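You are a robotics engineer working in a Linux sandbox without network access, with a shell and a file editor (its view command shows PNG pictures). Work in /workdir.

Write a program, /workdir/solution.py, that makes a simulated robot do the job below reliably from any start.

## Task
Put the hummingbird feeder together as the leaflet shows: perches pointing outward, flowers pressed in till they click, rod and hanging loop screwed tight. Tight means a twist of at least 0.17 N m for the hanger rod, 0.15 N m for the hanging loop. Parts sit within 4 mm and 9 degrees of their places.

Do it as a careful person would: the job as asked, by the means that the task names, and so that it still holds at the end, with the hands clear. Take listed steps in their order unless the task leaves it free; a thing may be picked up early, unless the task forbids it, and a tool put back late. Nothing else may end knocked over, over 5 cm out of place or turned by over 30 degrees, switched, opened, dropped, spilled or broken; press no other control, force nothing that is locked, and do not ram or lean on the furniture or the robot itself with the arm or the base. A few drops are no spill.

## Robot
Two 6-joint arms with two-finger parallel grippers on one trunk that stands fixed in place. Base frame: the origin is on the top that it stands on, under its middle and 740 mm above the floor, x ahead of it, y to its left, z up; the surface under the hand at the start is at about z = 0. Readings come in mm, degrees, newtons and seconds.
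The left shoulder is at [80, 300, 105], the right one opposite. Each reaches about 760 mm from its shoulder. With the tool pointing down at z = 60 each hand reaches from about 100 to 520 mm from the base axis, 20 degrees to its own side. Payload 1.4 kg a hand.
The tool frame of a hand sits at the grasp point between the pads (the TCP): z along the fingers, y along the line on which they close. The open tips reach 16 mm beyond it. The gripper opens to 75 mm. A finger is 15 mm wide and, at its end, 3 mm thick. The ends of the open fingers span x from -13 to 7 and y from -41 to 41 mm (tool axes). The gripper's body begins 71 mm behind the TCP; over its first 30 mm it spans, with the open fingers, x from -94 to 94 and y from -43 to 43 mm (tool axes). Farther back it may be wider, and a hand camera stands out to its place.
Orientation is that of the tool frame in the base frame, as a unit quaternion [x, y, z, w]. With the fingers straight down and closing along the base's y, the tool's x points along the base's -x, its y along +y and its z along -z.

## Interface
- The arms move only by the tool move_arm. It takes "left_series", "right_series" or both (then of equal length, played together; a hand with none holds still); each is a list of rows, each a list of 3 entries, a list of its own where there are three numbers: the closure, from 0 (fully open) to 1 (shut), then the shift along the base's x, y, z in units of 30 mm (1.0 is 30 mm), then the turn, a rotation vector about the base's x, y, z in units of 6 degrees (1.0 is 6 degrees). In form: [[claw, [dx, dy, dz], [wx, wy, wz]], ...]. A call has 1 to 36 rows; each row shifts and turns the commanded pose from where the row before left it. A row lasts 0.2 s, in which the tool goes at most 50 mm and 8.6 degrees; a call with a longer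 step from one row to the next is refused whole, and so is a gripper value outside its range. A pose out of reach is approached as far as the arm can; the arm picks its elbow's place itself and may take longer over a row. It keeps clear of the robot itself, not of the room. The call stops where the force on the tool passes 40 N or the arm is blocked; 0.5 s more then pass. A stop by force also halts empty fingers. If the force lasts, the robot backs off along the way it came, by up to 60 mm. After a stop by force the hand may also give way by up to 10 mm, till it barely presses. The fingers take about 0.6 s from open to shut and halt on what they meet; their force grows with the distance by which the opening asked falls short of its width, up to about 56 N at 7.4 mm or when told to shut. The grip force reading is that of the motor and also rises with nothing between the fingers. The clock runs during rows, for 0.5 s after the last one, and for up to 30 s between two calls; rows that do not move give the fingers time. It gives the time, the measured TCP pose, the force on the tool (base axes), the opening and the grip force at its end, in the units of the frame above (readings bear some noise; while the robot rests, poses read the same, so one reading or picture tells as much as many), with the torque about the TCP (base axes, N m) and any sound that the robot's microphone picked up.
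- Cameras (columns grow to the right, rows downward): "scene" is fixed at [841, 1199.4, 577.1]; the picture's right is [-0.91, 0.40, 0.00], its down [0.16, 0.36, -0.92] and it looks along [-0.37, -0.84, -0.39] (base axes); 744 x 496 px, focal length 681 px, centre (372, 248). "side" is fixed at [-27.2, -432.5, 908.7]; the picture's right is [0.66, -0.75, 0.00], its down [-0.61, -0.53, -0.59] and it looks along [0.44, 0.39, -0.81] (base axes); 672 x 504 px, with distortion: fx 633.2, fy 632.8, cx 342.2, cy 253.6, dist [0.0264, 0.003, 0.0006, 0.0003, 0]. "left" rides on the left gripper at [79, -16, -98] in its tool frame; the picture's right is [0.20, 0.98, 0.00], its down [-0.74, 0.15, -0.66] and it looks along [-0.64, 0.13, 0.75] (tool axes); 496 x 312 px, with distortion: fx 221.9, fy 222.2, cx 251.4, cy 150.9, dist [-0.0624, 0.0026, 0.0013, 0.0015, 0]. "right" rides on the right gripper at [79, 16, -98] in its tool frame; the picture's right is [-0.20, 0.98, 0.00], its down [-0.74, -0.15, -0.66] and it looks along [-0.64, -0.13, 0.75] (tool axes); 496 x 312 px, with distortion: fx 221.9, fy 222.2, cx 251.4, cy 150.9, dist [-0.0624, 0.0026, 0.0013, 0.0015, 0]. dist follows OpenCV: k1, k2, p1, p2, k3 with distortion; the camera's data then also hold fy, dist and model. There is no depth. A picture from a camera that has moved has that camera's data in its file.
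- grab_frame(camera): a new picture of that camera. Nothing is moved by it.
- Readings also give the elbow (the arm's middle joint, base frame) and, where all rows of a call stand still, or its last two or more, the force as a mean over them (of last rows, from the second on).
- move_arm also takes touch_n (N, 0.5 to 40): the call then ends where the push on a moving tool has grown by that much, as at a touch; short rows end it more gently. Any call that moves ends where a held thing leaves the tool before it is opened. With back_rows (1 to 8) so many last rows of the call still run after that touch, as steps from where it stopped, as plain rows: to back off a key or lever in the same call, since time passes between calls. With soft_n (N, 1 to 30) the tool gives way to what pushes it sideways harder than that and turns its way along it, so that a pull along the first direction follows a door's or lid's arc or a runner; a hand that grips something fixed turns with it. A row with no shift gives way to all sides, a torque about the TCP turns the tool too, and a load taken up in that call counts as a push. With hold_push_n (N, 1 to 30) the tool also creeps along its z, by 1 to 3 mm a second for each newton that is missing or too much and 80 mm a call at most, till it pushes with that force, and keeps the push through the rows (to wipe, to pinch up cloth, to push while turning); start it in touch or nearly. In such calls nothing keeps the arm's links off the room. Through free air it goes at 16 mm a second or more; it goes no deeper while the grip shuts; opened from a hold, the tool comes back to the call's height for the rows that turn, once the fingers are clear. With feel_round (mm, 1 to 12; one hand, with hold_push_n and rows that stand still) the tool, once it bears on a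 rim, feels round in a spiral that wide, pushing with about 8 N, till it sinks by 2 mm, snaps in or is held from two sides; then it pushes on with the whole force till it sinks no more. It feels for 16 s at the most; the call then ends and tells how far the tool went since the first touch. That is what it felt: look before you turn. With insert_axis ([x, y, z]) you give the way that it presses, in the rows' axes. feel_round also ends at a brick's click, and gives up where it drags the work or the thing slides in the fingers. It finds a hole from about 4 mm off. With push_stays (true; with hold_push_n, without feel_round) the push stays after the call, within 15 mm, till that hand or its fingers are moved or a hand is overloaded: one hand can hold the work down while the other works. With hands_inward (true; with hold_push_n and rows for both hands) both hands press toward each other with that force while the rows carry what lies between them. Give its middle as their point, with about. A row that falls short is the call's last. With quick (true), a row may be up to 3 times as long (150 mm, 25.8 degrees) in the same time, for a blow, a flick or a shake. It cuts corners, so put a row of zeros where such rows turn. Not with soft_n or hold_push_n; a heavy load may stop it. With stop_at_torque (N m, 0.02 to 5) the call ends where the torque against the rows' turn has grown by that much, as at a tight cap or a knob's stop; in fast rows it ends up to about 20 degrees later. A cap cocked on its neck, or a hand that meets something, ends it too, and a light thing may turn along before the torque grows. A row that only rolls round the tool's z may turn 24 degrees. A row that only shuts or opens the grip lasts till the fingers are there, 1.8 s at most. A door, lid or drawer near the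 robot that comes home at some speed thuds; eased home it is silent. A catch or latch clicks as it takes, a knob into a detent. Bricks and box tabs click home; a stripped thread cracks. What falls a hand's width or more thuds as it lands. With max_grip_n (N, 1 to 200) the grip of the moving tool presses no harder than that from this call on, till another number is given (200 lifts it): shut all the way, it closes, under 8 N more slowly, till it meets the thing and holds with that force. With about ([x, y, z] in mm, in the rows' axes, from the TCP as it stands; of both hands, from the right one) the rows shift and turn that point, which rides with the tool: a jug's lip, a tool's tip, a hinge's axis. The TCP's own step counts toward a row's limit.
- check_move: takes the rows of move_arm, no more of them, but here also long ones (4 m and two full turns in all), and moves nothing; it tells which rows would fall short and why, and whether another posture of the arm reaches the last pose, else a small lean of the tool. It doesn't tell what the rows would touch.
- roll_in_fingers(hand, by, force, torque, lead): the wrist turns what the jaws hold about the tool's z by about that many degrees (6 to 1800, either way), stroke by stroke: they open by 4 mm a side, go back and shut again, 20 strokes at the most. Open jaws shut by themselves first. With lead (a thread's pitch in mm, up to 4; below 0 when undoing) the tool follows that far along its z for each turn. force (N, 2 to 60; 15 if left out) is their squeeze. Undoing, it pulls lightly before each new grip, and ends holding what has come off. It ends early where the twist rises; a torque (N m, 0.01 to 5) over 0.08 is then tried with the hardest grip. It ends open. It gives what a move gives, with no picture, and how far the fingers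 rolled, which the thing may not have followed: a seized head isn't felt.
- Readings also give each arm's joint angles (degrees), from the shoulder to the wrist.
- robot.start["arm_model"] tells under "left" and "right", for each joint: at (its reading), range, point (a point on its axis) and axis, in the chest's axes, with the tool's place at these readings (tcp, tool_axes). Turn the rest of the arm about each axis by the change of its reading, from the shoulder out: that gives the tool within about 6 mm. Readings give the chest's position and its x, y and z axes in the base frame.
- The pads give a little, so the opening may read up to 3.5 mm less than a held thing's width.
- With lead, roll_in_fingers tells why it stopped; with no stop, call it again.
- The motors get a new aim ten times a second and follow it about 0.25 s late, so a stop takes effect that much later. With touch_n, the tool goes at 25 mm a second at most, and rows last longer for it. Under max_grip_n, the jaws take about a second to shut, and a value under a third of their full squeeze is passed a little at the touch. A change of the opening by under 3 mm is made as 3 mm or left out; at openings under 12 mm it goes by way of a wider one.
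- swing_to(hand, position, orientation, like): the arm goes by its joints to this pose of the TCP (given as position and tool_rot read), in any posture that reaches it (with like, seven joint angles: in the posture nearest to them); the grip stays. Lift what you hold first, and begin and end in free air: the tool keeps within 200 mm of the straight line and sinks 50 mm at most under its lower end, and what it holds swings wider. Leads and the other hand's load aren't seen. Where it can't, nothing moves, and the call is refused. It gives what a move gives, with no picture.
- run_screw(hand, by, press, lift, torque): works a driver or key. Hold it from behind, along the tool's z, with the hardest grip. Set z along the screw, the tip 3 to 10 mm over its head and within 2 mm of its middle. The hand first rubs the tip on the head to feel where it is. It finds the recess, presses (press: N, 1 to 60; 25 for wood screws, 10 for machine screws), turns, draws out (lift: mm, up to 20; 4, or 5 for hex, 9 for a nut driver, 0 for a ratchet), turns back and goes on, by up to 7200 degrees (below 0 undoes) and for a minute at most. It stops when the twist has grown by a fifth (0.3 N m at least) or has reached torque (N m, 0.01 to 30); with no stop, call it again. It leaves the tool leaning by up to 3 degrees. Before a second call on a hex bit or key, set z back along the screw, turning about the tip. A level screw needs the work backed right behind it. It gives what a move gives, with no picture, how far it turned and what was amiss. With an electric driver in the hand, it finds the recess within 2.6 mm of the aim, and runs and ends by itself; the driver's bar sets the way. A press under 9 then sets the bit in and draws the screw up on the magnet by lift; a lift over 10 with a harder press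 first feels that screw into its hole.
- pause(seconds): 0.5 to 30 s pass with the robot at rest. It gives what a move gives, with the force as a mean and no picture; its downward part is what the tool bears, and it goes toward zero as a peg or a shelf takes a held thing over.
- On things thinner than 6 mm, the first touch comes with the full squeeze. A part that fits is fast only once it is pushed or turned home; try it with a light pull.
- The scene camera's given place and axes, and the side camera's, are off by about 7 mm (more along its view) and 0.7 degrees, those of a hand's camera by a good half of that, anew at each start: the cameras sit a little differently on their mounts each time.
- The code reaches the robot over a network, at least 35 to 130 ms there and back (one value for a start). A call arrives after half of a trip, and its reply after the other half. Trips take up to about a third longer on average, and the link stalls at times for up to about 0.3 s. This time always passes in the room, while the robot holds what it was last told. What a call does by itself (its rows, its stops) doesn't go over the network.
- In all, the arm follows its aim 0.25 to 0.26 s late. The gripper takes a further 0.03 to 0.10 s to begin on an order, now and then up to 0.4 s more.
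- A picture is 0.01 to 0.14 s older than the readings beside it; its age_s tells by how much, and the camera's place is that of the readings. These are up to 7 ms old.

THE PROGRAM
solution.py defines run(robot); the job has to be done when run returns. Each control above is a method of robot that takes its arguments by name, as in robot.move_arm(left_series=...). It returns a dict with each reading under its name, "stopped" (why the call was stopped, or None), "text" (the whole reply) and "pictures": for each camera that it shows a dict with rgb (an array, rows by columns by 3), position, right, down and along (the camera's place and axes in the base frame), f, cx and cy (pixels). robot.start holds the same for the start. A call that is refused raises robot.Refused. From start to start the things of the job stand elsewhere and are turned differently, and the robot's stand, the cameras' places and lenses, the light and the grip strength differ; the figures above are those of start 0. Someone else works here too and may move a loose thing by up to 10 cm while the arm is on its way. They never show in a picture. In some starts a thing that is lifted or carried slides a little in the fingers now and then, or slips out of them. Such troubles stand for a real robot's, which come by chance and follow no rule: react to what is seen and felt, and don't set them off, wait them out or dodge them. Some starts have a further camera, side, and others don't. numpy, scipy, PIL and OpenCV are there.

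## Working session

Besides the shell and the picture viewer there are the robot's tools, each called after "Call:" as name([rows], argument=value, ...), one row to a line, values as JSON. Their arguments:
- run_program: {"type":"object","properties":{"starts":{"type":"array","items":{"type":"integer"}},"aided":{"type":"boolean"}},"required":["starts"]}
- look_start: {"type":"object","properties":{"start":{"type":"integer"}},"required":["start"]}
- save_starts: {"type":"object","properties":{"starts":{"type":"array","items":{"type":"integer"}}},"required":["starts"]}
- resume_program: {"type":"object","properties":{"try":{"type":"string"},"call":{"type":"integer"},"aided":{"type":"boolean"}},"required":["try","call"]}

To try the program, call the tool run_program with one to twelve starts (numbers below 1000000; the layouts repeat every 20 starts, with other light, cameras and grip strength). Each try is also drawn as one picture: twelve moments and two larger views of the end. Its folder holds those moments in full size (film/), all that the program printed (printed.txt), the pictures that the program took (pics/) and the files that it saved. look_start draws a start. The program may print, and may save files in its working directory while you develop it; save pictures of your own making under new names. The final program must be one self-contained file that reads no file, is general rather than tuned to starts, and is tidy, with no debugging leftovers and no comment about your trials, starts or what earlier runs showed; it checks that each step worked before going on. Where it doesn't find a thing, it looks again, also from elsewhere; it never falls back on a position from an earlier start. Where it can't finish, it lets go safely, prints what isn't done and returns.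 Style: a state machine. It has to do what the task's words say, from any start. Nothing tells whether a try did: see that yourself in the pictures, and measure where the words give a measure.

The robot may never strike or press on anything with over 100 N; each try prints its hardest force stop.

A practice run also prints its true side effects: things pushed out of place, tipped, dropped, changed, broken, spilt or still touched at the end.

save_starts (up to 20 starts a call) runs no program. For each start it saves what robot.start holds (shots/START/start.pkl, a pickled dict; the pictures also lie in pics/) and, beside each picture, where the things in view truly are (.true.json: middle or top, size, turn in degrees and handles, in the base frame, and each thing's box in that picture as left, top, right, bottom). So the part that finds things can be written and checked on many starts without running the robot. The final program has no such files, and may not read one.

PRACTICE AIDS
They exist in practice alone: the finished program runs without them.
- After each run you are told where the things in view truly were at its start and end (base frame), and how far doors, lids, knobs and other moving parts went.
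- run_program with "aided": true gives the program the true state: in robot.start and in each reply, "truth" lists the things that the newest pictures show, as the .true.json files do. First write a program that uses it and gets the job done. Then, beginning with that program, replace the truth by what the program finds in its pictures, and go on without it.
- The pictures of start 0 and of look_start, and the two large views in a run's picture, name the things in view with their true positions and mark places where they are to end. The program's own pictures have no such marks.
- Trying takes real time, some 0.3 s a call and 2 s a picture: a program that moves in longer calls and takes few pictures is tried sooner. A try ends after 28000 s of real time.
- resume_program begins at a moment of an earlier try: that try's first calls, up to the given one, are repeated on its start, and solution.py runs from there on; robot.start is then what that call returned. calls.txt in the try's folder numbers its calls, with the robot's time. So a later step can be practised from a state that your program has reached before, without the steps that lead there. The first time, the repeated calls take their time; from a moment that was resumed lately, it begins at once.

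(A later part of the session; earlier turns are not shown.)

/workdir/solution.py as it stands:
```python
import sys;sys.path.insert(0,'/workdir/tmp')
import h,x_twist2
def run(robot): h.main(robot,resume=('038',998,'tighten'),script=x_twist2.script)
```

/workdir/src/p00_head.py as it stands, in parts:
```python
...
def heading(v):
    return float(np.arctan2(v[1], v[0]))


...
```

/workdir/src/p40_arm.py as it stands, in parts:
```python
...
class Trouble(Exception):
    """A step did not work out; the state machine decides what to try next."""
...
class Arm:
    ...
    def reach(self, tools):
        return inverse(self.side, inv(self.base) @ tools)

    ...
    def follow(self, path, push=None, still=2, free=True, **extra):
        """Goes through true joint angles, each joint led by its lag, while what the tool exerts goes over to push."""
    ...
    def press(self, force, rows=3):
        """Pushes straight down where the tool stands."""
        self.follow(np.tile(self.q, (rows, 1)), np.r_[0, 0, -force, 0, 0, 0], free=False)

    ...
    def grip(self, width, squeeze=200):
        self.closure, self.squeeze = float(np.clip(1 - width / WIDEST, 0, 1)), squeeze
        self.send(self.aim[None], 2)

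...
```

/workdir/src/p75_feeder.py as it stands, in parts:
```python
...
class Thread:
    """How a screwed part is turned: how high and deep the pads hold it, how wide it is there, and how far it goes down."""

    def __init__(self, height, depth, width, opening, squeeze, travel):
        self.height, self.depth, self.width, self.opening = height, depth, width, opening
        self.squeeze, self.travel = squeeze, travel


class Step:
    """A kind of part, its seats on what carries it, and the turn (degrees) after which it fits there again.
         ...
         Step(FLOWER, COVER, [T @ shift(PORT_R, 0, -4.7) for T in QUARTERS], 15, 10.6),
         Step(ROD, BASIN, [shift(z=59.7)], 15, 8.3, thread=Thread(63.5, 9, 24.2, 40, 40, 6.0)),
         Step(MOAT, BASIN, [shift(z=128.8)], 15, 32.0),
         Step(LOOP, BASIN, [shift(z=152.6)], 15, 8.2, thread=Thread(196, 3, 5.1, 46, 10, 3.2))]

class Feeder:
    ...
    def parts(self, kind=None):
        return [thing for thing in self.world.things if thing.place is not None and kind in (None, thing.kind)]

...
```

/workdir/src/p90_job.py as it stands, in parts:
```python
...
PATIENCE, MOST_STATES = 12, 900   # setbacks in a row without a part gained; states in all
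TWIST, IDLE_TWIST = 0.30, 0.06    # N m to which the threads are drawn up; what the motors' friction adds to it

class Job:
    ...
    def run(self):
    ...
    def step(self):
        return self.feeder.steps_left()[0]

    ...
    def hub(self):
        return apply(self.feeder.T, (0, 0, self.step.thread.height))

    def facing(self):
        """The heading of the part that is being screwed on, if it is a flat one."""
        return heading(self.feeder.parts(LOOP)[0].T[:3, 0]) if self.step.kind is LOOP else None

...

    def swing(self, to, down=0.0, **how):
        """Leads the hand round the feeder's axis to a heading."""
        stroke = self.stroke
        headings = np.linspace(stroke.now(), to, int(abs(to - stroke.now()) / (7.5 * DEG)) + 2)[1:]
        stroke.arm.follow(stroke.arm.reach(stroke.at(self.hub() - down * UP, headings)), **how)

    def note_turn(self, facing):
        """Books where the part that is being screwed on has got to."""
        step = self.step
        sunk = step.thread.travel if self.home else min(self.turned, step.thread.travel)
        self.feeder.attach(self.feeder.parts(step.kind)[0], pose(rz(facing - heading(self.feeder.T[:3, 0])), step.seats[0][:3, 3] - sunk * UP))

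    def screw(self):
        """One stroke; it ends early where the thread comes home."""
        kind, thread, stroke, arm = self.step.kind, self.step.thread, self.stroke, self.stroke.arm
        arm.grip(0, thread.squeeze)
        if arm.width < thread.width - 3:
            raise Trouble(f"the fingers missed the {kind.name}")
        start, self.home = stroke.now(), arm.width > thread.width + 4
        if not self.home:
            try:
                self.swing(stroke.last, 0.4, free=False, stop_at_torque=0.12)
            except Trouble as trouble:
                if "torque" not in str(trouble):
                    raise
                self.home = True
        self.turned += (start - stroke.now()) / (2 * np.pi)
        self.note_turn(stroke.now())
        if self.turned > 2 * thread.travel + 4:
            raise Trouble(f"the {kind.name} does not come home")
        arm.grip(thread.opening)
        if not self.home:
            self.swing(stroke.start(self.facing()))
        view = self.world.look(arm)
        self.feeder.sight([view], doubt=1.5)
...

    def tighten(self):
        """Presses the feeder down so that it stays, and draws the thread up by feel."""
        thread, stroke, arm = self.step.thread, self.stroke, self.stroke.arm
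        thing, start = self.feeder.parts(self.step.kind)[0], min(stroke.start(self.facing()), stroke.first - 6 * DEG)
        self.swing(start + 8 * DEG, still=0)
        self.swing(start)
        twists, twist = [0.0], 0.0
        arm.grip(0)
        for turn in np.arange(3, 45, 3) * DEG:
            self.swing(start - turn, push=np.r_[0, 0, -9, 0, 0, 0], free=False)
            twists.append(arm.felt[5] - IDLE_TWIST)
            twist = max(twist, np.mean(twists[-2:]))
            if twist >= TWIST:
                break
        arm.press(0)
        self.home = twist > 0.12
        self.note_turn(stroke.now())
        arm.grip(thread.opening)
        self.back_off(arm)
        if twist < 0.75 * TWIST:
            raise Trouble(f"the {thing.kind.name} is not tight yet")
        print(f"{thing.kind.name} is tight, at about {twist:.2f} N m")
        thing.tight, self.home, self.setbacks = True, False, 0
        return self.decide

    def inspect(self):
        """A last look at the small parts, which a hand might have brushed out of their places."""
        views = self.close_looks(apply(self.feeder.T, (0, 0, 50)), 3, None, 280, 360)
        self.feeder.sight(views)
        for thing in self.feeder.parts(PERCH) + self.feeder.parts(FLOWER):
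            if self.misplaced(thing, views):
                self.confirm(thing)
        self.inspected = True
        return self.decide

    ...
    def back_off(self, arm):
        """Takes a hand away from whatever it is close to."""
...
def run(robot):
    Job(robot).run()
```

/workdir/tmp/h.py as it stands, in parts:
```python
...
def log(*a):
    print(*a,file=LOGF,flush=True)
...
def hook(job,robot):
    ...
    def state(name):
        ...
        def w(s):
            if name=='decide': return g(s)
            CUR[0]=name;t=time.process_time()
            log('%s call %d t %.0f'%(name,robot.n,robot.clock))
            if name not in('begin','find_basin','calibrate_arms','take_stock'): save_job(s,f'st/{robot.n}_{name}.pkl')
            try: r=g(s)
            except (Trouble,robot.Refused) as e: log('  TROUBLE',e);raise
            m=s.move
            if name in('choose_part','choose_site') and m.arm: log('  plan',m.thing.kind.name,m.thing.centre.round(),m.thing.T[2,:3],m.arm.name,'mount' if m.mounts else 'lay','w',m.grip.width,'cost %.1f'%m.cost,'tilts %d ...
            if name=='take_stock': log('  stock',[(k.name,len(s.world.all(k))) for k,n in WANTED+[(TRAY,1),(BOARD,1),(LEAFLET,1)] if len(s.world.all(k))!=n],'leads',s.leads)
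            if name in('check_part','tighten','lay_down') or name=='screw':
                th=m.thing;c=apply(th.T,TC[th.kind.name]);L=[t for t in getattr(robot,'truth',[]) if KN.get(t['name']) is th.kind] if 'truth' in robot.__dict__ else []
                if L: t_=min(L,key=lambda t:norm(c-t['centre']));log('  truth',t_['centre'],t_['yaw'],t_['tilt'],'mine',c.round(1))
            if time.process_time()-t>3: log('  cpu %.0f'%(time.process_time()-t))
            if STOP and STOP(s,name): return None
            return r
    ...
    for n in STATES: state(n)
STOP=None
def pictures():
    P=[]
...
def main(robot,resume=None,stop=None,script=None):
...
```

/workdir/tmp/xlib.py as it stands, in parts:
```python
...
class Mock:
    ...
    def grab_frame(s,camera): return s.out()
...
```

Call:
resume_program(try="038_start6", call=998, aided=true)

```text
start 6: the program ran to its end; ended at 2473 s after 138 calls; force stops 0; side effects: none; picture: runs/041_start6/film.png
truly, at the start (base frame, mm): feeder basin middle [300.0, -100.0, 34.0], turned -179.0 degrees; feeder cover middle [298.0, -327.0, 10.0], turned 166.0 degrees; bird perch middle [161.0, 143.0, 6.0], turned -176.0 degrees; bird perch middle [290.0, 375.0, 6.0], turned 138.0 degrees; bird perch middle [488.0, 157.0, 6.0], turned 40.0 degrees; bird perch middle [286.0, 261.0, 6.0], turned 100.0 degrees; ant moat middle [502.0, -250.0, 10.0], turned 60.0 degrees; feeding flower middle [485.0, 4.0, 11.0], turned 46.0 degrees; feeding flower middle [401.0, 48.0, 11.0], turned -66.0 degrees; feeding flower middle [497.0, 304.0, 11.0], turned -63.0 degrees; feeding flower middle [310.0, 87.0, 11.0], turned -53.0 degrees; hanger rod middle [470.0, -310.0, 66.0], turned -90.0 degrees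; hanging loop middle [546.0, -397.0, 8.0], turned -120.0 degrees; leaflet middle [658.0, 2.0, 133.0], turned -89.0 degrees
truly, at the end (base frame, mm): feeder basin middle [227.0, -28.0, 34.0], turned 131.0 degrees; feeder cover middle [227.0, -28.0, 44.0], turned 132.0 degrees; bird perch middle [152.0, -94.0, 24.0], turned -139.0 degrees; bird perch middle [161.0, 47.0, 24.0], turned 131.0 degrees; bird perch middle [303.0, 38.0, 24.0], turned 41.0 degrees; bird perch middle [294.0, -104.0, 24.0], turned -49.0 degrees; ant moat middle [227.0, -28.0, 139.0], turned -50.0 degrees; feeding flower middle [190.0, -61.0, 40.0], turned -47.0 degrees; feeding flower middle [194.0, 10.0, 40.0], turned -147.0 degrees; feeding flower middle [261.0, -65.0, 40.0], turned -33.0 degrees; feeding flower middle [265.0, 6.0, 40.0], turned -120.0 degrees; hanger rod middle [227.0, -28.0, 107.0], turned -153.0 degrees; hanging loop middle [228.0, -28.0, 174.0], turned 6.0 degrees
Traceback (most recent call last):
  File "/workdir/tmp/h.py", line 108, in main
    try: script(job,robot) if script else job.run()
         ~~~~~~^^^^^^^^^^^
  File "/workdir/tmp/x_twist2.py", line 7, in script
    if job.stroke.room(job.facing())<25*DEG: job.back_off(job.stroke.arm);job.take_thread()
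                                                                          ~~~~~~~~~~~~~~~^^
  File "/workdir/tmp/h.py", line 80, in w
    try: r=g(s)
           ~^^^
  File "/workdir/src/p90_job.py", line 423, in take_thread
    raise Trouble("the feeder is not where it was")
dev.Trouble: the feeder is not where it was
```

```bash
cd /workdir && grep "^P\|rod-basin\|heard" runs/041_start6/log.txt | cut -c1-220
```

```text
rod-basin 116 loop-rod 240 basin -164 [[238.0, -30.0, 34.0]]
P lim 0.15 push 10 from 15 to 11 (end -10) True Mz -0.12 [ 0.1  0.6 -0.4] w 4.8 rod-basin 115 loop-rod 241 basin -164 [[237.0, -30.0, 34.0]]
P lim 0.20 push 10 from 13 to 2 (end -10) True Mz 0.05 [-1.2  2.3  0.7] w 4.9 rod-basin 111 loop-rod 236 basin -164 [[237.0, -30.0, 34.0]]
P lim 0.25 push 10 from -1 to -13 (end -46) True Mz 0.13 [-0.8  0.8 -0.8] w 4.8 rod-basin 104 loop-rod 227 basin -164 [[238.0, -30.0, 34.0]]
P lim 0.30 push 10 from -13 to -15 (end -58) True Mz 0.03 [-0.2  2.5 -0.2] w 4.8 rod-basin 105 loop-rod 226 basin -165 [[238.0, -30.0, 34.0]]
P lim 0.30 push 10 from -13 to -16 (end -58) True Mz 0.06 [-0.8  1.6  0.7] w 4.8 rod-basin 104 loop-rod 225 basin -164 [[238.0, -30.0, 34.0]]
P lim 0.35 push 14 from -14 to -28 (end -59) True Mz 0.09 [0.1 1.4 0.6] w 4.8 rod-basin 100 loop-rod 218 basin -165 [[238.0, -30.0, 34.0]]
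P lim 0.40 push 14 from -27 to -43 (end -72) True Mz 0.08 [ 0.3  0.8 -0.3] w 4.9 rod-basin 95 loop-rod 208 basin -165 [[238.0, -30.0, 34.0]]
P lim 0.45 push 18 from -42 to -55 (end -87) True Mz 0.29 [-1.1 -0.2  0. ] w 4.9 rod-basin 91 loop-rod 201 basin -165 [[238.0, -30.0, 34.0]]
P lim 0.50 push 20 from -54 to -93 (end -99) False Mz 1.13 [-3.2 -1.6 18.5] w 7.2 rod-basin 82 loop-rod 180 basin -170 [[238.0, -29.0, 34.0]]
P lim 0.60 push 20 from -88 to -121 (end -125) False Mz 0.88 [-0.5 -0.1 19.3] w 6.5 rod-basin 81 loop-rod 174 basin 171 [[233.0, -27.0, 34.0]]
P lim 0.70 push 25 from 63 to 21 (end 18) False Mz 0.24 [-1.7 -1.  20.7] w 6.3 rod-basin 80 loop-rod 170 basin 164 [[235.0, -25.0, 34.0]]
P lim 0.80 push 25 from 54 to 15 (end 9) False Mz 1.17 [ 1.8 -0.4 23.5] w 7.8 rod-basin 77 loop-rod 163 basin 139 [[230.0, -30.0, 34.0]]
P lim 0.90 push 25 from 19 to 14 (end -10) True Mz 0.29 [ 0.5 -0.5  2. ] w 4.8 rod-basin 78 loop-rod 162 basin 136 [[228.0, -29.0, 34.0]]
P lim 1.00 push 25 from 16 to 1 (end -10) True Mz 0.20 [-1.1  1.8  4.5] w 4.9 rod-basin 76 loop-rod 159 basin 131 [[227.0, -28.0, 34.0]]
```

```bash
cd /workdir && python - <<'EOF'
import re
p='src/p90_job.py';s=open(p).read()
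a=s.index('    def tighten(self):');b=s.index('    def inspect(self):')
s=s[:a]+'''    def tighten(self):
        """Presses the feeder down so that it stays, and draws the thread up till the twist stops the hand or the pads slip."""
        thread, stroke, arm = self.step.thread, self.stroke, self.stroke.arm
        thing, start = self.feeder.parts(self.step.kind)[0], min(stroke.start(self.facing()), stroke.first - 6 * DEG)
        self.swing(start + 6 * DEG, still=0)
        self.swing(start)
        self.grip_thread(200)
        arm.press(thread.press)
        stopped = self.twist(max(start - thread.draw * DEG, stroke.last), thread.twist, step=2, still=0)
        twist = thread.twist if stopped else arm.felt[5] - IDLE_TWIST
        arm.press(0)
        self.home = twist > 0.1
        self.note_turn(stroke.now())
        arm.grip(thread.opening)
        self.back_off(arm)
        if twist < TIGHT:
            raise Trouble(f"the {thing.kind.name} is not tight yet")
        print(f"{thing.kind.name} is tight, at about {twist:.2f} N m")
        thing.tight, self.home, self.setbacks = True, False, 0
        return self.decide

'''+s[b:]
s=s.replace('''TWIST, IDLE_TWIST = 0.30, 0.06    # N m to which the threads are drawn up; what the motors' friction adds to it''','''TIGHT, IDLE_TWIST = 0.22, 0.06    # N m that a thread has to bear; what the motors' friction adds to the reading''')
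s=s.replace('''    def swing(self, to, down=0.0, **how):
        """Leads the hand round the feeder's axis to a heading."""
        stroke = self.stroke
        headings = np.linspace(stroke.now(), to, int(abs(to - stroke.now()) / (7.5 * DEG)) + 2)[1:]
        stroke.arm.follow(stroke.arm.reach(stroke.at(self.hub() - down * UP, headings)), **how)
''','''    def swing(self, to, down=0.0, step=7.5, **how):
        """Leads the hand round the feeder's axis to a heading."""
        stroke = self.stroke
        headings = np.linspace(stroke.now(), to, int(abs(to - stroke.now()) / (step * DEG)) + 2)[1:]
        stroke.arm.follow(stroke.arm.reach(stroke.at(self.hub() - down * UP, headings)), **how)

    def twist(self, to, limit, **how):
        """Turns the part in the fingers; tells whether its torque reached a limit."""
        try:
            self.swing(to, free=False, stop_at_torque=limit, **how)
        except Trouble as trouble:
            if "torque" not in str(trouble):
                raise
            return True
        return False

    def grip_thread(self, squeeze):
        self.stroke.arm.grip(0, squeeze)
        if self.stroke.arm.width < self.step.thread.width - 3.5:
            raise Trouble(f"the fingers missed the {self.step.kind.name}")
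''')
s=s.replace('''        arm.grip(0, thread.squeeze)
        if arm.width < thread.width - 3:
            raise Trouble(f"the fingers missed the {kind.name}")
        start, self.home = stroke.now(), arm.width > thread.width + 4
        if not self.home:
            try:
                self.swing(stroke.last, 0.4, free=False, stop_at_torque=0.12)
            except Trouble as trouble:
                if "torque" not in str(trouble):
                    raise
                self.home = True
''','''        self.grip_thread(thread.squeeze)
        start = stroke.now()
        self.home = arm.width > thread.width + 4 or self.twist(stroke.last, 0.12, down=0.4)
''')
open(p,'w').write(s)
p='src/p75_feeder.py';s=open(p).read()
s=s.replace('''    """How a screwed part is turned: how high and deep the pads hold it, how wide it is there, and how far it goes down."""

    def __init__(self, height, depth, width, opening, squeeze, travel):
        self.height, self.depth, self.width, self.opening = height, depth, width, opening
        self.squeeze, self.travel = squeeze, travel
''','''    """How a screwed part is turned: how high and deep the pads hold it, how wide it is there, and how far it goes down.

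    Once home it is drawn up by draw degrees or to a twist (N m), while the hand presses the feeder down (N)."""

    def __init__(self, height, depth, width, opening, squeeze, travel, draw, twist, press):
        self.height, self.depth, self.width, self.opening = height, depth, width, opening
        self.squeeze, self.travel, self.draw, self.twist, self.press = squeeze, travel, draw, twist, press
''')
s=s.replace("Thread(63.5, 9, 24.2, 40, 40, 6.0)","Thread(63.5, 9, 24.2, 40, 40, 6.0, 30, 0.5, 10)").replace("Thread(196, 3, 5.1, 46, 10, 3.2)","Thread(196, 3, 5.1, 46, 10, 3.2, 65, 0.36, 14)")
open(p,'w').write(s)
p='tmp/h.py';s=open(p).read()
s=s.replace('''log('  truth',t_['centre'],t_['yaw'],t_['tilt'],'mine',c.round(1))''','''log('  truth',t_['centre'],t_['yaw'],t_['tilt'],'mine',c.round(1),yaws(robot) if name in('screw','tighten') else '')''')
s=s.replace('''            if name in('check_part','tighten','lay_down') or name=='screw':
''','''            if name=='tighten' and 'truth' in robot.__dict__: robot.grab_frame(camera='scene')
            if name in('check_part','tighten','lay_down') or name=='screw':
''')
s=s.replace("STOP=None\ndef pictures","""def yaws(robot):
    Y={k:[t['yaw'] for t in robot.truth if k in t['name']] for k in('rod','loop','basin')}
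    if not(Y['rod'] and Y['basin']): return ''
    return 'rod-basin %.0f loop-rod %.0f basin %.0f'%((Y['rod'][0]-Y['basin'][0])%360,(Y['loop'][0]-Y['rod'][0])%360 if Y['loop'] else -1,Y['basin'][0])
STOP=None
def pictures""")
open(p,'w').write(s)
EOF
cat > build.sh <<'EOF'
#!/bin/sh
# build.sh final -> self-contained solution.py ; build.sh dev -> harness
cd /workdir
if [ "$1" = final ]; then python - <<'PY'
import glob
open('solution.py','w').write('\n\n\n'.join(open(f).read().strip('\n') for f in sorted(glob.glob('src/p??_*.py')))+'\n')
PY
else printf "import sys;sys.path.insert(0,'/workdir/tmp')\nimport h\ndef run(robot): h.main(robot)\n" > solution.py; fi
EOF
chmod +x build.sh; ./build.sh final; python -c "import solution" && wc solution.py; ./build.sh dev; cat tmp/dev.py | head -20
```

```text
  2400  15225 119699 solution.py
import sys,glob,pickle,time,json,os
sys.path.insert(0,'/workdir/tmp')
for _f in sorted(glob.glob('/workdir/src/p[0-9][0-9]_*.py')): exec(compile(open(_f).read(),_f,'exec'))
from mont import mont
np.set_printoptions(precision=2,suppress=True,linewidth=200)
def overlay(view,items,half=None,size=380,gam=0.7,centre=None,others=None):
    """items: list of (mesh,T)"""
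    outs=[Outline(view,m,T,others,500) for m,T in items]
    px=np.vstack([o.pixel for o in outs])
    if centre is None: centre=(px.min(0)+px.max(0))/2 if len(px) else view.centre
    if half is None: half=(px.max(0)-px.min(0)).max()/2+8 if len(px) else 100
    s=size/2/half
    M=np.array([[s,0,(half-centre[0])*s],[0,s,(half-centre[1])*s]],float)
    im=cv2.warpAffine(np.ascontiguousarray(view.rgb[:,:,::-1]),M,(size,size),flags=cv2.INTER_CUBIC)
    im=(255*(np.clip(im,0,255)/255.)**gam).astype(np.uint8)
    for o in outs:
        for p,b in zip(o.pixel,o.border()):
            q=(p-centre+half)*s
            cv2.circle(im,(int(q[0]*16),int(q[1]*16)),14,(255,0,255) if b else (255,255,0),-1,cv2.LINE_AA,4)
    return im
```

Call:
run_program(starts=[0,1,2], aided=true)

```text
start 0: the program ran to its end; ended at 2607 s after 1095 calls; force stops 0; side effects: none; picture: runs/042_start0/film.png
truly, at the start (base frame, mm): feeder basin middle [428.0, 37.0, 34.0], turned -9.0 degrees; feeder cover middle [224.0, -247.0, 10.0], turned -66.0 degrees; bird perch middle [593.0, 464.0, 6.0], turned 56.0 degrees; bird perch middle [498.0, 214.0, 6.0], turned 81.0 degrees; bird perch middle [168.0, 180.0, 6.0], turned 112.0 degrees; bird perch middle [178.0, 259.0, 6.0], turned 154.0 degrees; ant moat middle [504.0, -377.0, 16.0], turned 89.0 degrees; feeding flower middle [265.0, 126.0, 11.0], turned -150.0 degrees; feeding flower middle [234.0, 53.0, 11.0], turned -84.0 degrees; feeding flower middle [502.0, 318.0, 11.0], turned -155.0 degrees; feeding flower middle [275.0, 313.0, 11.0], turned -56.0 degrees; hanger rod middle [470.0, -210.0, 66.0], turned -90.0 degrees; hanging loop middle [510.0, -124.0, 8.0], turned 135.0 degrees; leaflet middle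 [672.0, 12.0, 133.0], turned -92.0 degrees
truly, at the end (base frame, mm): feeder basin middle [244.0, -63.0, 34.0], turned -56.0 degrees; feeder cover middle [244.0, -63.0, 44.0], turned -56.0 degrees; bird perch middle [327.0, -7.0, 24.0], turned 34.0 degrees; bird perch middle [300.0, -146.0, 24.0], turned -56.0 degrees; bird perch middle [161.0, -120.0, 24.0], turned -146.0 degrees; bird perch middle [187.0, 20.0, 24.0], turned 124.0 degrees; ant moat middle [244.0, -63.0, 139.0], turned -147.0 degrees; feeding flower middle [216.0, -21.0, 40.0], turned -155.0 degrees; feeding flower middle [202.0, -91.0, 40.0], turned -84.0 degrees; feeding flower middle [285.0, -35.0, 41.0], turned -170.0 degrees; feeding flower middle [271.0, -104.0, 41.0], turned -38.0 degrees; hanger rod middle [244.0, -63.0, 107.0], turned -88.0 degrees; hanging loop middle [282.0, -89.0, 54.0], turned 92.0 degrees
perch 1 is on
perch 2 is on
perch 3 is on
perch 4 is on
cover 1 is on
flower 1 is on
flower 2 is on
flower 3 is on
flower 4 is on
rod 1 is on
rod is tight, at about 0.22 N m
moat 1 is on
check_part: the loop does not sit in its place
not done: loop

start 1: the program did not end by itself; ended at 1480 s after 714 calls; force stops 0; side effects: hb loop is still touched; picture: runs/042_start1/film.png
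truly, at the start (base frame, mm): feeder basin middle [325.0, -72.0, 34.0], turned 67.0 degrees; feeder cover middle [203.0, -449.0, 10.0], turned -150.0 degrees; bird perch middle [228.0, 289.0, 6.0], turned -80.0 degrees; bird perch middle [274.0, 398.0, 6.0], turned 45.0 degrees; bird perch middle [522.0, 197.0, 6.0], turned 1.0 degrees; bird perch middle [163.0, 100.0, 6.0], turned -171.0 degrees; ant moat middle [451.0, -491.0, 10.0], turned 80.0 degrees; feeding flower middle [529.0, 104.0, 11.0], turned 122.0 degrees; feeding flower middle [305.0, 122.0, 10.0], turned 5.0 degrees; feeding flower middle [528.0, -77.0, 11.0], turned -158.0 degrees; feeding flower middle [433.0, 323.0, 10.0], turned 93.0 degrees; hanger rod middle [470.0, -310.0, 66.0], turned -90.0 degrees; hanging loop middle [235.0, -253.0, 8.0], turned -92.0 degrees; leaflet middle [666.0, -94.0, 133.0], turned -92.0 degrees
truly, at the end (base frame, mm): feeder basin middle [246.0, -25.0, 34.0], turned 92.0 degrees; feeder cover middle [246.0, -25.0, 44.0], turned -89.0 degrees; bird perch middle [346.0, -22.0, 24.0], turned 2.0 degrees; bird perch middle [146.0, -28.0, 24.0], turned -178.0 degrees; bird perch middle [242.0, 75.0, 24.0], turned 92.0 degrees; bird perch middle [249.0, -125.0, 24.0], turned -88.0 degrees; ant moat middle [246.0, -25.0, 139.0], turned 178.0 degrees; feeding flower middle [296.0, -23.0, 40.0], turned 114.0 degrees; feeding flower middle [245.0, 25.0, 41.0], turned 59.0 degrees; feeding flower middle [247.0, -74.0, 41.0], turned -159.0 degrees; feeding flower middle [196.0, -26.0, 40.0], turned 9.0 degrees; hanger rod middle [246.0, -25.0, 107.0], turned -77.0 degrees; hanging loop middle [250.0, -24.0, 237.0], turned 114.0 degrees; leaflet middle [666.0, -94.0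, 133.0], turned -92.0 degrees
perch 1 is on
perch 2 is on
perch 3 is on
perch 4 is on
cover 1 is on
flower 1 is on
flower 2 is on
flower 3 is on
flower 4 is on
rod 1 is on
rod is tight, at about 0.31 N m
moat 1 is on
lay_down: the right arm was stopped: stopped in row 5 (right hand): the held thing left the tool; the commanded pose is now the measured one
enter: the loop is not seen well in the fingers

start 2: the program ran to its end; ended at 1723 s after 855 calls; force stops 0; side effects: none; picture: runs/042_start2/film.png
truly, at the start (base frame, mm): feeder basin middle [208.0, -33.0, 34.0], turned 5.0 degrees; feeder cover middle [218.0, -325.0, 10.0], turned 163.0 degrees; bird perch middle [119.0, 124.0, 6.0], turned -77.0 degrees; bird perch middle [386.0, 364.0, 15.0], turned -78.0 degrees; bird perch middle [213.0, 309.0, 6.0], turned 79.0 degrees; bird perch middle [241.0, 408.0, 6.0], turned -162.0 degrees; ant moat middle [457.0, -468.0, 10.0], turned -112.0 degrees; feeding flower middle [459.0, 81.0, 11.0], turned -107.0 degrees; feeding flower middle [428.0, 306.0, 11.0], turned -18.0 degrees; feeding flower middle [424.0, -9.0, 11.0], turned -142.0 degrees; feeding flower middle [437.0, -87.0, 11.0], turned -159.0 degrees; hanger rod middle [420.0, -260.0, 66.0], turned -90.0 degrees; hanging loop middle [354.0, -272.0, 8.0], turned -83.0 degrees; leaflet middle [626.0, -65.0, 133.0], turned -88.0 degrees
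truly, at the end (base frame, mm): feeder basin middle [255.0, -12.0, 34.0], turned 24.0 degrees; feeder cover middle [255.0, -12.0, 44.0], turned -155.0 degrees; bird perch middle [297.0, -103.0, 24.0], turned -66.0 degrees; bird perch middle [164.0, -54.0, 24.0], turned -156.0 degrees; bird perch middle [213.0, 79.0, 24.0], turned 114.0 degrees; bird perch middle [347.0, 29.0, 24.0], turned 24.0 degrees; ant moat middle [255.0, -12.0, 139.0], turned -63.0 degrees; feeding flower middle [300.0, 9.0, 41.0], turned -120.0 degrees; feeding flower middle [234.0, 34.0, 40.0], turned -36.0 degrees; feeding flower middle [276.0, -57.0, 40.0], turned -148.0 degrees; feeding flower middle [209.0, -32.0, 40.0], turned -165.0 degrees; hanger rod middle [255.0, -12.0, 107.0], turned -84.0 degrees; hanging loop middle [255.0, -12.0, 174.0], turned 172.0 degrees
grasp: the perch is not as it was seen
perch 1 is on
perch 2 is on
perch 3 is on
perch 4 is on
cover 1 is on
flower 1 is on
flower 2 is on
flower 3 is on
flower 4 is on
rod 1 is on
tighten: the rod is not tight yet
rod is tight, at about 0.36 N m
moat 1 is on
loop 1 is on
loop is tight, at about 0.36 N m
the feeder is together
```

```bash
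cd /workdir; for s in 0 1 2; do echo == $s; ls -la --time-style=full-iso runs/042_start$s/solution.py runs/042_start$s/log.txt runs/042_start$s/printed.txt | cut -c30-; grep -n "^[a-z]" runs/042_start$s/log.txt | awk -F: '{print $2}' | awk '{print $1,$3,$5}' | awk 'NR>1{T[p]+=$3-t;N[p]++}{p=$1;t=$3}END{for(k in T)printf "%s %d/%ds; ",k,N[k],T[k];print ""}'; done
```

```text
== 0
9 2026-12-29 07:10:43.070347712 +0000 runs/042_start0/log.txt
9 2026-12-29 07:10:43.070347712 +0000 runs/042_start0/printed.txt
4 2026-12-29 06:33:57.474535798 +0000 runs/042_start0/solution.py
take_thread 1/11s; tighten 1/18s; push_home 12/141s; enter 19/275s; find_basin 1/80s; take_stock 20/0s; approach 21/210s; choose_site 1/0s; begin 1/4s; lay_down 7/115s; choose_part 20/0s; grasp 19/204s; recover 2/19s; check_part 12/19s; calibrate_arms 1/80s; screw 22/287s; search 20/1075s; line_up 13/69s; 
== 1
2 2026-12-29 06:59:11.501910774 +0000 runs/042_start1/log.txt
6 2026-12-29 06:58:59.315990054 +0000 runs/042_start1/printed.txt
4 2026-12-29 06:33:58.083594924 +0000 runs/042_start1/solution.py
take_thread 1/14s; tighten 1/16s; push_home 11/127s; enter 18/306s; find_basin 1/80s; take_stock 3/0s; approach 15/186s; choose_site 1/0s; begin 1/4s; lay_down 3/43s; choose_part 14/0s; grasp 15/159s; recover 2/15s; check_part 11/0s; calibrate_arms 1/109s; screw 28/315s; search 2/27s; line_up 13/79s; 
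== 2
1 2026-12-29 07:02:40.124823703 +0000 runs/042_start2/log.txt
9 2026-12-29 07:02:40.124823703 +0000 runs/042_start2/printed.txt
4 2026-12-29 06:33:57.326891892 +0000 runs/042_start2/solution.py
take_thread 4/51s; inspect 1/24s; tighten 3/45s; push_home 12/120s; enter 22/272s; find_basin 1/79s; take_stock 4/0s; approach 18/196s; choose_site 1/0s; begin 1/4s; lay_down 3/49s; choose_part 17/0s; grasp 16/160s; check_part 12/35s; recover 2/12s; calibrate_arms 1/114s; screw 38/443s; line_up 18/82s; search 3/37s; 
```

```bash
cd /workdir && n=$(grep -n "plan loop" runs/042_start0/log.txt | head -1 | cut -d: -f1); tail -n +$((n-1)) runs/042_start0/log.txt | cut -c1-160 | head -90
```

```text
choose_part call 705 t 1475
  plan loop [ 509. -125.    8.] [ 0.17  0.97 -0.2 ] right lay w 19.7 cost 10.9 tilts 19 20 to [266.  77.  14.]
approach call 705 t 1475
   grip 75 -> 73.0 g 0.1
    fit loop v[708] s 0.97 seen 331 d [ 0.6 -0.2  0.7 -9.  -6.8 -0.1]
choose_part call 708 t 1481
  plan loop [ 508. -124.    7.] [-0.02  0.97 -0.23] right lay w 19.7 cost 10.7 tilts 16 19 to [266.  77.  14.]
approach call 708 t 1481
   grip 75 -> 73.0 g 0.2
    fit loop v[711] s 0.97 seen 336 d [ 0.1  0.6  0.5 -1.  -1.1  0.5]
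grasp call 711 t 1485
   grip 32 -> 31.6 g 0.0
   line err [ 1.3 -1.4  0. ] F [4.4 1.  0.3] 
    fit loop v[714, 711] s 0.92 seen 606 d [-1.6 -1.8  2.3 -0.4  0.1 -0.6]
   line err [ 1.8 -0.7  0.8] F [-0.2 -0.3  1.4] 
   grip 0 -> 18.8 g 33.3
   line err [ 2.  -1.2 -2.6] F [ 0.1  0.  -2.2] 
    fit loop v[718] s 0.90 seen 121 d [-1.   2.8  0.9  4.2  1.6  6.1]
lay_down call 718 t 1495
    fit loop v[720] s 0.73 seen 124 d [-0.5 -0.5 -0.8 -1.6  2.7 -0.7]
   line err [ 0.9 -0.7  1.1] F [1.8 2.7 0.7] 
   nod to 0.0 at 2.4 F [-1.7 -3.2  1.4] 
   grip 44 -> 43.6 g 0.1
   line err [ 1.1 -0.6  0.7] F [-0.   0.4 -1.6] 
  truth [285.0, 95.0, 8.0] 137.0 101 mine [282.5  95.2   9.6] 
search call 724 t 1511
take_stock call 731 t 1531
  stock [] leads []
choose_part call 731 t 1531
  plan loop [284.  94.   8.] [ 0.16  0.97 -0.2 ] left mount w 19.7 cost 5.4 tilts 28 74 to [244. -65. 153.]
approach call 731 t 1531
   grip 75 -> 75.0 g 0.0
    fit loop v[734] s 0.94 seen 358 d [ 0.1  0.   0.   1.4  1.  -1. ]
grasp call 734 t 1535
   grip 32 -> 31.6 g 0.1
   line err [2.3 1.  0.4] F [ 0.2 -0.2  1. ] 
    fit loop v[737, 734] s 0.88 seen 736 d [-0.5  0.8 -1.9 -0.  -0.6  0.9]
   line err [2.8 0.3 1.1] F [0.2 0.4 1.2] 
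   grip 0 -> 19.2 g 36.5
   line err [1.9 0.9 0.1] F [ 0.1  0.2 -2.1] 
    fit loop v[741] s 0.93 seen 233 d [-0.6 -1.7  1.9 -2.4  0.9 -0.3]
line_up call 741 t 1545
    fit asm v[743] s 0.88 seen 466 d [-2.5  0.8 -0.9 -0.3  0.4  2.5]
    fit loop v[743] s 0.85 seen 217 d [ 0.8 -0.3  0.3  0.3  1.   2.9]
   rel [ 2.5 -5.  22.3] [ 1.3 -0.5 -0.2] miss [ 6.3 -2. ]
enter call 743 t 1551
   hover miss [-0.2  0.3] n 748  h 9.2
    fit asm v[749] s 0.77 seen 421 d [ 3.2 -0.7  0.9  0.2  1.3 -0.3]
    fit loop v[749] s 0.75 seen 221 d [-0.6  0.2 -0.2 -0.2 -0.4  0. ]
   rel [-0.9  5.9  8. ] [-1.9 -0.3  0.2] miss [-5.5  1.4]
   hover miss [ 0.5 -0.3] n 754  h 10.0
    fit asm v[755] s 0.67 seen 463 d [ 2.7 -1.   0.8 -0.7 -1.8 -0.5]
    fit loop v[755] s 0.73 seen 235 d [-0.8  0.1 -0.3  0.1 -0.  -2.9]
   rel [-0.1  0.8  8.9] [ 1.8  0.  -2.5] miss [-0.8  0.2]
   nod to 154.9 at 160.2 F [-1.3  2.2  1.6]  h 6.6
   stir (5, 6) F [ 2.9 -4.9 -0.7]  h -0.1
push_home call 757 t 1581
   line err [ 1.9  0.3 -0.3] F [ 0.2 -1.  -0.2]  h -0.3
   press 3 F [0.7 0.2 1.2]  h -4.3
   press 0 F [-0.7 -0.3 -0.8] 
  heard thud
   grip 28 -> 28.0 g 0.0
   line err [-0.4  0.9 -0.9] F [ 0.   0.2 -1.9] 
check_part call 762 t 1588
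    fit asm v[763] s 0.39 seen 796 d [-3.6  2.6 -2.   0.4  1.   4.8]
    fit asm v[763] s 0.50 seen 920 d [-5.9  2.2 -0.6  1.5  1.9  7.7]
    fit loop v[763] s 0.12 seen 443 d [ 2.  -0.2 -0.3 -0.4 -0.6 11.7]
    fit asm v[765, 768, 770] s 0.61 seen 4781 d [  2.   -1.2   1.1  -1.3  -2.8 -10.5]
    fit loop v[765, 768, 770] s 0.02 seen 593 d [  2.2  -2.   -2.  -12.1 -12.6   1.7]
  TROUBLE the loop does not sit in its place
recover call 770 t 1607
   press 0 F [-0.5  0.6 -1.2] 
   press 0 F [-1.  -0.8 -1.4] 
search call 774 t 1612
take_stock call 781 t 1636
  stock [('loop', 0)] leads []
search call 781 t 1636
take_stock call 811 t 1723
  stock [('loop', 0)] leads [array([600.,  32.])]
  cpu 4
search call 811 t 1723
take_stock call 839 t 1802
  stock [('loop', 0)] leads [array([596.,  28.])]
  cpu 5
search call 839 t 1802
take_stock call 846 t 1830
  stock [('loop', 0)] leads []
  cpu 4
search call 846 t 1830
take_stock call 873 t 1907
```

```bash
cd /workdir && n=$(grep -n "plan loop" runs/042_start1/log.txt | head -1 | cut -d: -f1); tail -n +$((n-1)) runs/042_start1/log.txt | cut -c1-160 | head -120
```

```text
choose_part call 601 t 1290
  plan loop [ 233. -252.    8.] [-0.15 -0.97 -0.19] right lay w 19.7 cost 10.3 tilts 9 7 to [ 318. -328.   14.]
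approach call 601 t 1290
   grip 75 -> 73.8 g 0.1
    fit loop v[604] s 0.93 seen 448 d [ 0.7  0.1 -0.3  1.5  0.4 -0.4]
grasp call 604 t 1297
   grip 32 -> 31.3 g 0.0
   line err [-0.2  0.1 -2.2] F [-0.3  0.6  1.1] 
    fit loop v[607, 604] s 0.95 seen 910 d [ 0.1  0.2  0.4 -0.2  0.6 -0. ]
   line err [ 0.3 -0.2 -1.2] F [0.  0.2 1. ] 
   grip 0 -> 19.1 g 37.8
   line err [ 0.1  0.2 -1.5] F [-0.3  0.1 -1.8] 
    fit loop v[611] s 0.97 seen 458 d [ 0.1 -0.2  0.5 -2.   0.6 -0. ]
lay_down call 611 t 1307
    fit loop v[613] s 0.98 seen 457 d [ 0.1 -0.2  0.2  0.7  1.2  0. ]
  STOP stopped in row 5 (right hand): the held thing left the tool; the commanded pose is now the measured one
  TROUBLE the right arm was stopped: stopped in row 5 (right hand): the held thing left the tool; the commanded pose is now the measured one
recover call 614 t 1316
   press 0 F [-0.5  0.8  2.2] 
   press 0 F [ 0.7  0.3 -0.2] 
   press 0 F [ 1.   0.1 -0.4] 
   grip 12 -> 11.9 g 0.0
search call 620 t 1323
take_stock call 626 t 1335
  stock [] leads []
choose_part call 626 t 1335
  plan loop [ 304. -358.    8.] [ 0.16  0.97 -0.19] right mount w 19.7 cost 5.1 tilts 27 74 to [246. -25. 153.]
approach call 626 t 1335
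   grip 75 -> 74.9 g 0.0
    fit loop v[629] s 0.91 seen 356 d [ 0.4 -0.  -0.2  0.5 -0.4 -0.5]
grasp call 629 t 1340
   grip 32 -> 31.3 g 0.0
   line err [-1.5  0.2  0.2] F [0.5 0.3 1.2] 
    fit loop v[632, 629] s 0.91 seen 720 d [-0.4 -0.2  1.3  0.8  0.2  0.2]
   line err [-1.2  0.7  0.4] F [0.4 0.3 1.3] 
   grip 0 -> 19.1 g 35.1
   line err [-1.4 -0.6  0.3] F [ 0.2 -0.2 -1.9] 
    fit loop v[636] s 0.86 seen 198 d [-0.5  0.2  1.6  0.8  1.9  0. ]
line_up call 636 t 1351
    fit asm v[639] s 0.77 seen 398 d [-1.4 -0.1  0.3  0.5 -0.1  3.8]
    fit loop v[639] s 0.68 seen 188 d [ 0.1  0.2  0.  -0.   0.6 -0.6]
    fit loop v[639] s 0.63 seen 194 d [ 0.2 -0.1 -0.5 -2.1 -1.2 -2.8]
    fit loop v[639] s 0.55 seen 250 d [ 6.5  3.3  4.7  4.5 -0.6  0.4]
    fit loop v[639] s 0.49 seen 210 d [ 1.1  0.2 -1.1 -2.2 -4.9 -5.4]
    fit loop v[639] s 0.37 seen 177 d [  3.    3.    1.  -12.5   5.6  -1.8]
    fit loop v[639] s 0.31 seen 160 d [ 8.2  2.3  3.5 -9.3  0.8 -8.4]
   rel [ 1.6 -2.7 26.1] [ 0.5  0.3 -4.6] miss [3.1 6.3]
enter call 639 t 1360
   hover miss [0.1 0.2] n 643  h 12.4
    fit asm v[644] s 0.70 seen 427 d [ 0.8  1.5  1.1 -0.2  1.9  0.4]
    fit loop v[644] s 0.62 seen 203 d [ 0.   0.9  0.1 -2.1  0.6  0.6]
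    fit loop v[644] s 0.60 seen 194 d [ 1.   1.   0.2 -2.   0.4 -1.3]
    fit loop v[644] s 0.45 seen 251 d [ 4.8  1.8  3.1  2.5  2.4 -9.1]
    fit loop v[644] s 0.59 seen 206 d [ 0.8  1.2 -0.4  1.2 -2.4  1.3]
    fit loop v[644] s 0.44 seen 209 d [  5.3   2.8   1.7 -15.9   5.6  -0.3]
    fit loop v[644] s 0.44 seen 147 d [ 7.9  4.   4.2 -9.8 -1.5 -8. ]
   rel [-0.7  4.5 11.3] [-0.9  1.1  0.1] miss [-3.4 -1.7]
   hover miss [-0.1  0.2] n 650  h 10.3
    fit asm v[651] s 0.67 seen 432 d [ 0.3  0.  -0.3 -0.5 -0.1 -0.4]
    fit loop v[651] s 0.54 seen 191 d [ 0.4  0.7  0.4 -2.  -3.4 -1. ]
    fit loop v[651] s 0.60 seen 193 d [  4.3   2.    2.6  -1.2  -5.6 -12. ]
    fit loop v[651] s 0.46 seen 269 d [  5.7   2.6   4.2   3.1  -1.7 -12.5]
    fit loop v[651] s 0.61 seen 214 d [ 6.9  1.6  2.8  1.8 -4.9 -0.9]
    fit loop v[651] s 0.44 seen 181 d [  5.3   2.8   1.3 -14.1   2.7   3.5]
    fit loop v[651] s 0.30 seen 159 d [ 8.1  3.2  3.4 -7.3 -1.9 -8.7]
   rel [-1.3 -0.7 11. ] [-2.9  1.7 -0.5] miss [ 1.7 -0.4]
   hover miss [-0.2 -0.3] n 654  h 12.7
    fit asm v[655] s 0.74 seen 478 d [-0.7 -0.2  0.4  0.3 -0.9 -0.4]
    fit loop v[655] s 0.68 seen 201 d [ 0.2 -0.5 -0.2  0.9 -0.4 -1.1]
    fit loop v[655] s 0.66 seen 200 d [ 0.3  0.3 -0.1  0.8 -0.3 -1.4]
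    fit loop v[655] s 0.52 seen 236 d [ 4.2  0.6  2.8  7.3  0.1 -4.5]
    fit loop v[655] s 0.62 seen 205 d [ 5.8  1.5  2.1 -1.7 -2.8 -5. ]
    fit loop v[655] s 0.24 seen 187 d [ 1.   3.6  0.6 -5.1  6.7 -5.8]
    fit loop v[655] s 0.45 seen 160 d [ 7.7  2.9  3.8 -2.5  0.4 -3. ]
   rel [-1.1 -1.2 12.1] [-0.2 -1.5 -0.7] miss [2.  0.1]
   nod to 155.2 at 161.4 F [-1.1 -2.8  2. ]  h 7.4
    fit asm v[657] s 0.60 seen 449 d [ 4.2  0.6  0.4  0.4 -1.5 -0.7]
    fit loop v[657] s 0.65 seen 195 d [-0.4 -0.4 -0.1 -0.6  0.3  1.1]
    fit loop v[657] s 0.63 seen 187 d [ 0.2 -0.2 -0.2 -0.3  0.3  0.4]
    fit loop v[657] s 0.54 seen 254 d [ 5.8  1.3  3.2  2.7 -2.3 -4. ]
    fit loop v[657] s 0.55 seen 204 d [ 1.7 -0.9  0.6  0.3 -0.6  3.1]
    fit loop v[657] s 0.33 seen 172 d [ -0.8   3.3  -0.9 -11.3   0.9   3.5]
    fit loop v[657] s 0.32 seen 158 d [ 6.4  2.9  3.8 -0.6 -0.8  1.1]
   rel [-0.2 -1.1  6.9] [ 2.  -0.5  0.6] miss [ 0.9 -0.1]
   line err [-0.6 -1.7 -2.2] F [ 0.5  0.2 -2.2]  h 14.6
enter call 658 t 1393
   hover miss [-0.1 -0.1] n 660  h 11.5
    fit asm v[661] s 0.67 seen 469 d [ 1.4  0.6  0.6 -0.2 -0.4 -0.1]
    fit loop v[661] s 0.65 seen 199 d [-0.7 -0.4 -0.4  1.7  0.4 -0.6]
    fit loop v[661] s 0.68 seen 203 d [-0.6 -0.6 -0.9  1.6  0.7  0.1]
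    fit loop v[661] s 0.64 seen 227 d [ 3.7  0.6  1.7 -2.6 13.4  1.3]
    fit loop v[661] s 0.53 seen 206 d [  2.4   0.9   0.5  -0.8  -4.3 -10.3]
    fit loop v[661] s 0.33 seen 191 d [  4.5   3.8   1.5 -13.    9.1   6.9]
    fit loop v[661] s 0.31 seen 161 d [  8.2   2.5   2.7  -8.9   0.8 -11.1]
   rel [-0.3  5.  10.6] [-0.4 -3.1 -0.5] miss [-4.6 -1.5]
   hover miss [0.5 0.1] n 665  h 12.0
    fit asm v[666] s 0.68 seen 463 d [-1.6 -0.4 -0.3 -0.1  0.3  0.5]
    fit loop v[666] s 0.68 seen 198 d [ 0.7  0.8  0.4 -1.3 -0.2  0.9]
    fit loop v[666] s 0.65 seen 213 d [ 0.7  0.8  1.2 -2.5 -0.5 -5.6]
    fit loop v[666] s 0.58 seen 298 d [ 7.3  1.6  4.1  2.2 -2.3 -8.4]
    fit loop v[666] s 0.64 seen 204 d [ 3.1  0.4  1.1 -0.6 -4.7 -1.1]
    fit loop v[666] s 0.40 seen 189 d [  4.5   4.1   2.1 -13.1   2.4   1.7]
    fit loop v[666] s 0.34 seen 166 d [10.6  4.1  5.6 -0.5 -0.8  0.2]
   rel [-0.6  0.6 12.8] [-0.4  0.3  0.5] miss [-0.2  0.1]
   hover miss [ 0.2 -0.3] n 667  h 12.4
    fit asm v[668] s 0.73 seen 459 d [ 0.2 -0.1 -0.1  0.   0.8 -0.2]
    fit loop v[668] s 0.71 seen 202 d [ 4.4  0.3  2.8  2.7 -0.3 -1. ]
   rel [-0.3 -0.2 15.3] [-2.3 -3.  -0.9] miss [0.8 1.2]
   nod to 155.8 at 164.3 F [-1.6 -2.9  2.7]  h 9.7
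    fit asm v[670] s 0.66 seen 434 d [-0.7 -0.2 -0.6  0.3  0.9 -0.6]
    fit loop v[670] s 0.51 seen 183 d [-3.3 -0.3 -2.2 -2.5  0.5 -0.2]
    fit loop v[670] s 0.51 seen 214 d [  2.8  -0.1   0.7   1.3  -0.7 -10.8]
    fit loop v[670] s 0.40 seen 254 d [ 1.6  1.2  0.8  4.2 -1.  -6.9]
    fit loop v[670] s 0.51 seen 218 d [ 5.7  0.9  1.4  6.2 -6.4 -5.3]
    fit loop v[670] s 0.20 seen 189 d [ 0.4  3.  -0.2 -0.8 -3.7 -5.6]
    fit loop v[670] s 0.45 seen 157 d [ 4.7  2.5  2.7 -5.9  1.3 -3.4]
   rel [1.7 0.5 8. ] [-1.7  0.6 -1. ] miss [-0.9  1.4]
   line err [-0.2 -1.  -2.9] F [ 0.3 -0.3 -2.6]  h 15.1
enter call 671 t 1412
   hover miss [0.5 0.1] n 673  h 12.7
```

```bash
cd /workdir && tail -5 runs/042_start1/log.txt | cut -c1-160; tail -3 runs/042_start1/printed.txt; tail -3 runs/042_start1/calls.txt; ls runs/042_start1 runs/042_start0; free -m; cat /sys/fs/cgroup/memory.max /sys/fs/cgroup/memory.events /sys/fs/cgroup/memory.peak 2>/dev/null; du -sh runs; df -h /workdir | tail -1; ls runs/042_start0/pics | tail -5
```

```text
  TROUBLE the loop is not seen well in the fingers
recover call 709 t 1472
   press 0 F [-0.7  0.8 -1.5] 
   press 0 F [ 0.8  0.6 -0.9] 
lay_down call 714 t 1480
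moat 1 is on
lay_down: the right arm was stopped: stopped in row 5 (right hand): the held thing left the tool; the commanded pose is now the measured one
enter: the loop is not seen well in the fingers
712 1475.8 s move_arm
713 1478.8 s move_arm
714 1479.6 s swing_to
runs/042_start0:
calls.txt
film
film.png
log.txt
m0.png
m1.png
m2.png
m3.png
pics
printed.txt
solution.py
st
vrec.pkl

runs/042_start1:
calls.txt
film
film.png
log.txt
pics
printed.txt
solution.py
st
               total        used        free      shared  buff/cache   available
Mem:            3984         340        3504          13         363        3644
Swap:              0           0           0
2.3G	runs
/dev/vda        252G  3.8G   78G   5% /
993_right.png
996_right.json
996_right.png
999_right.json
999_right.png
```

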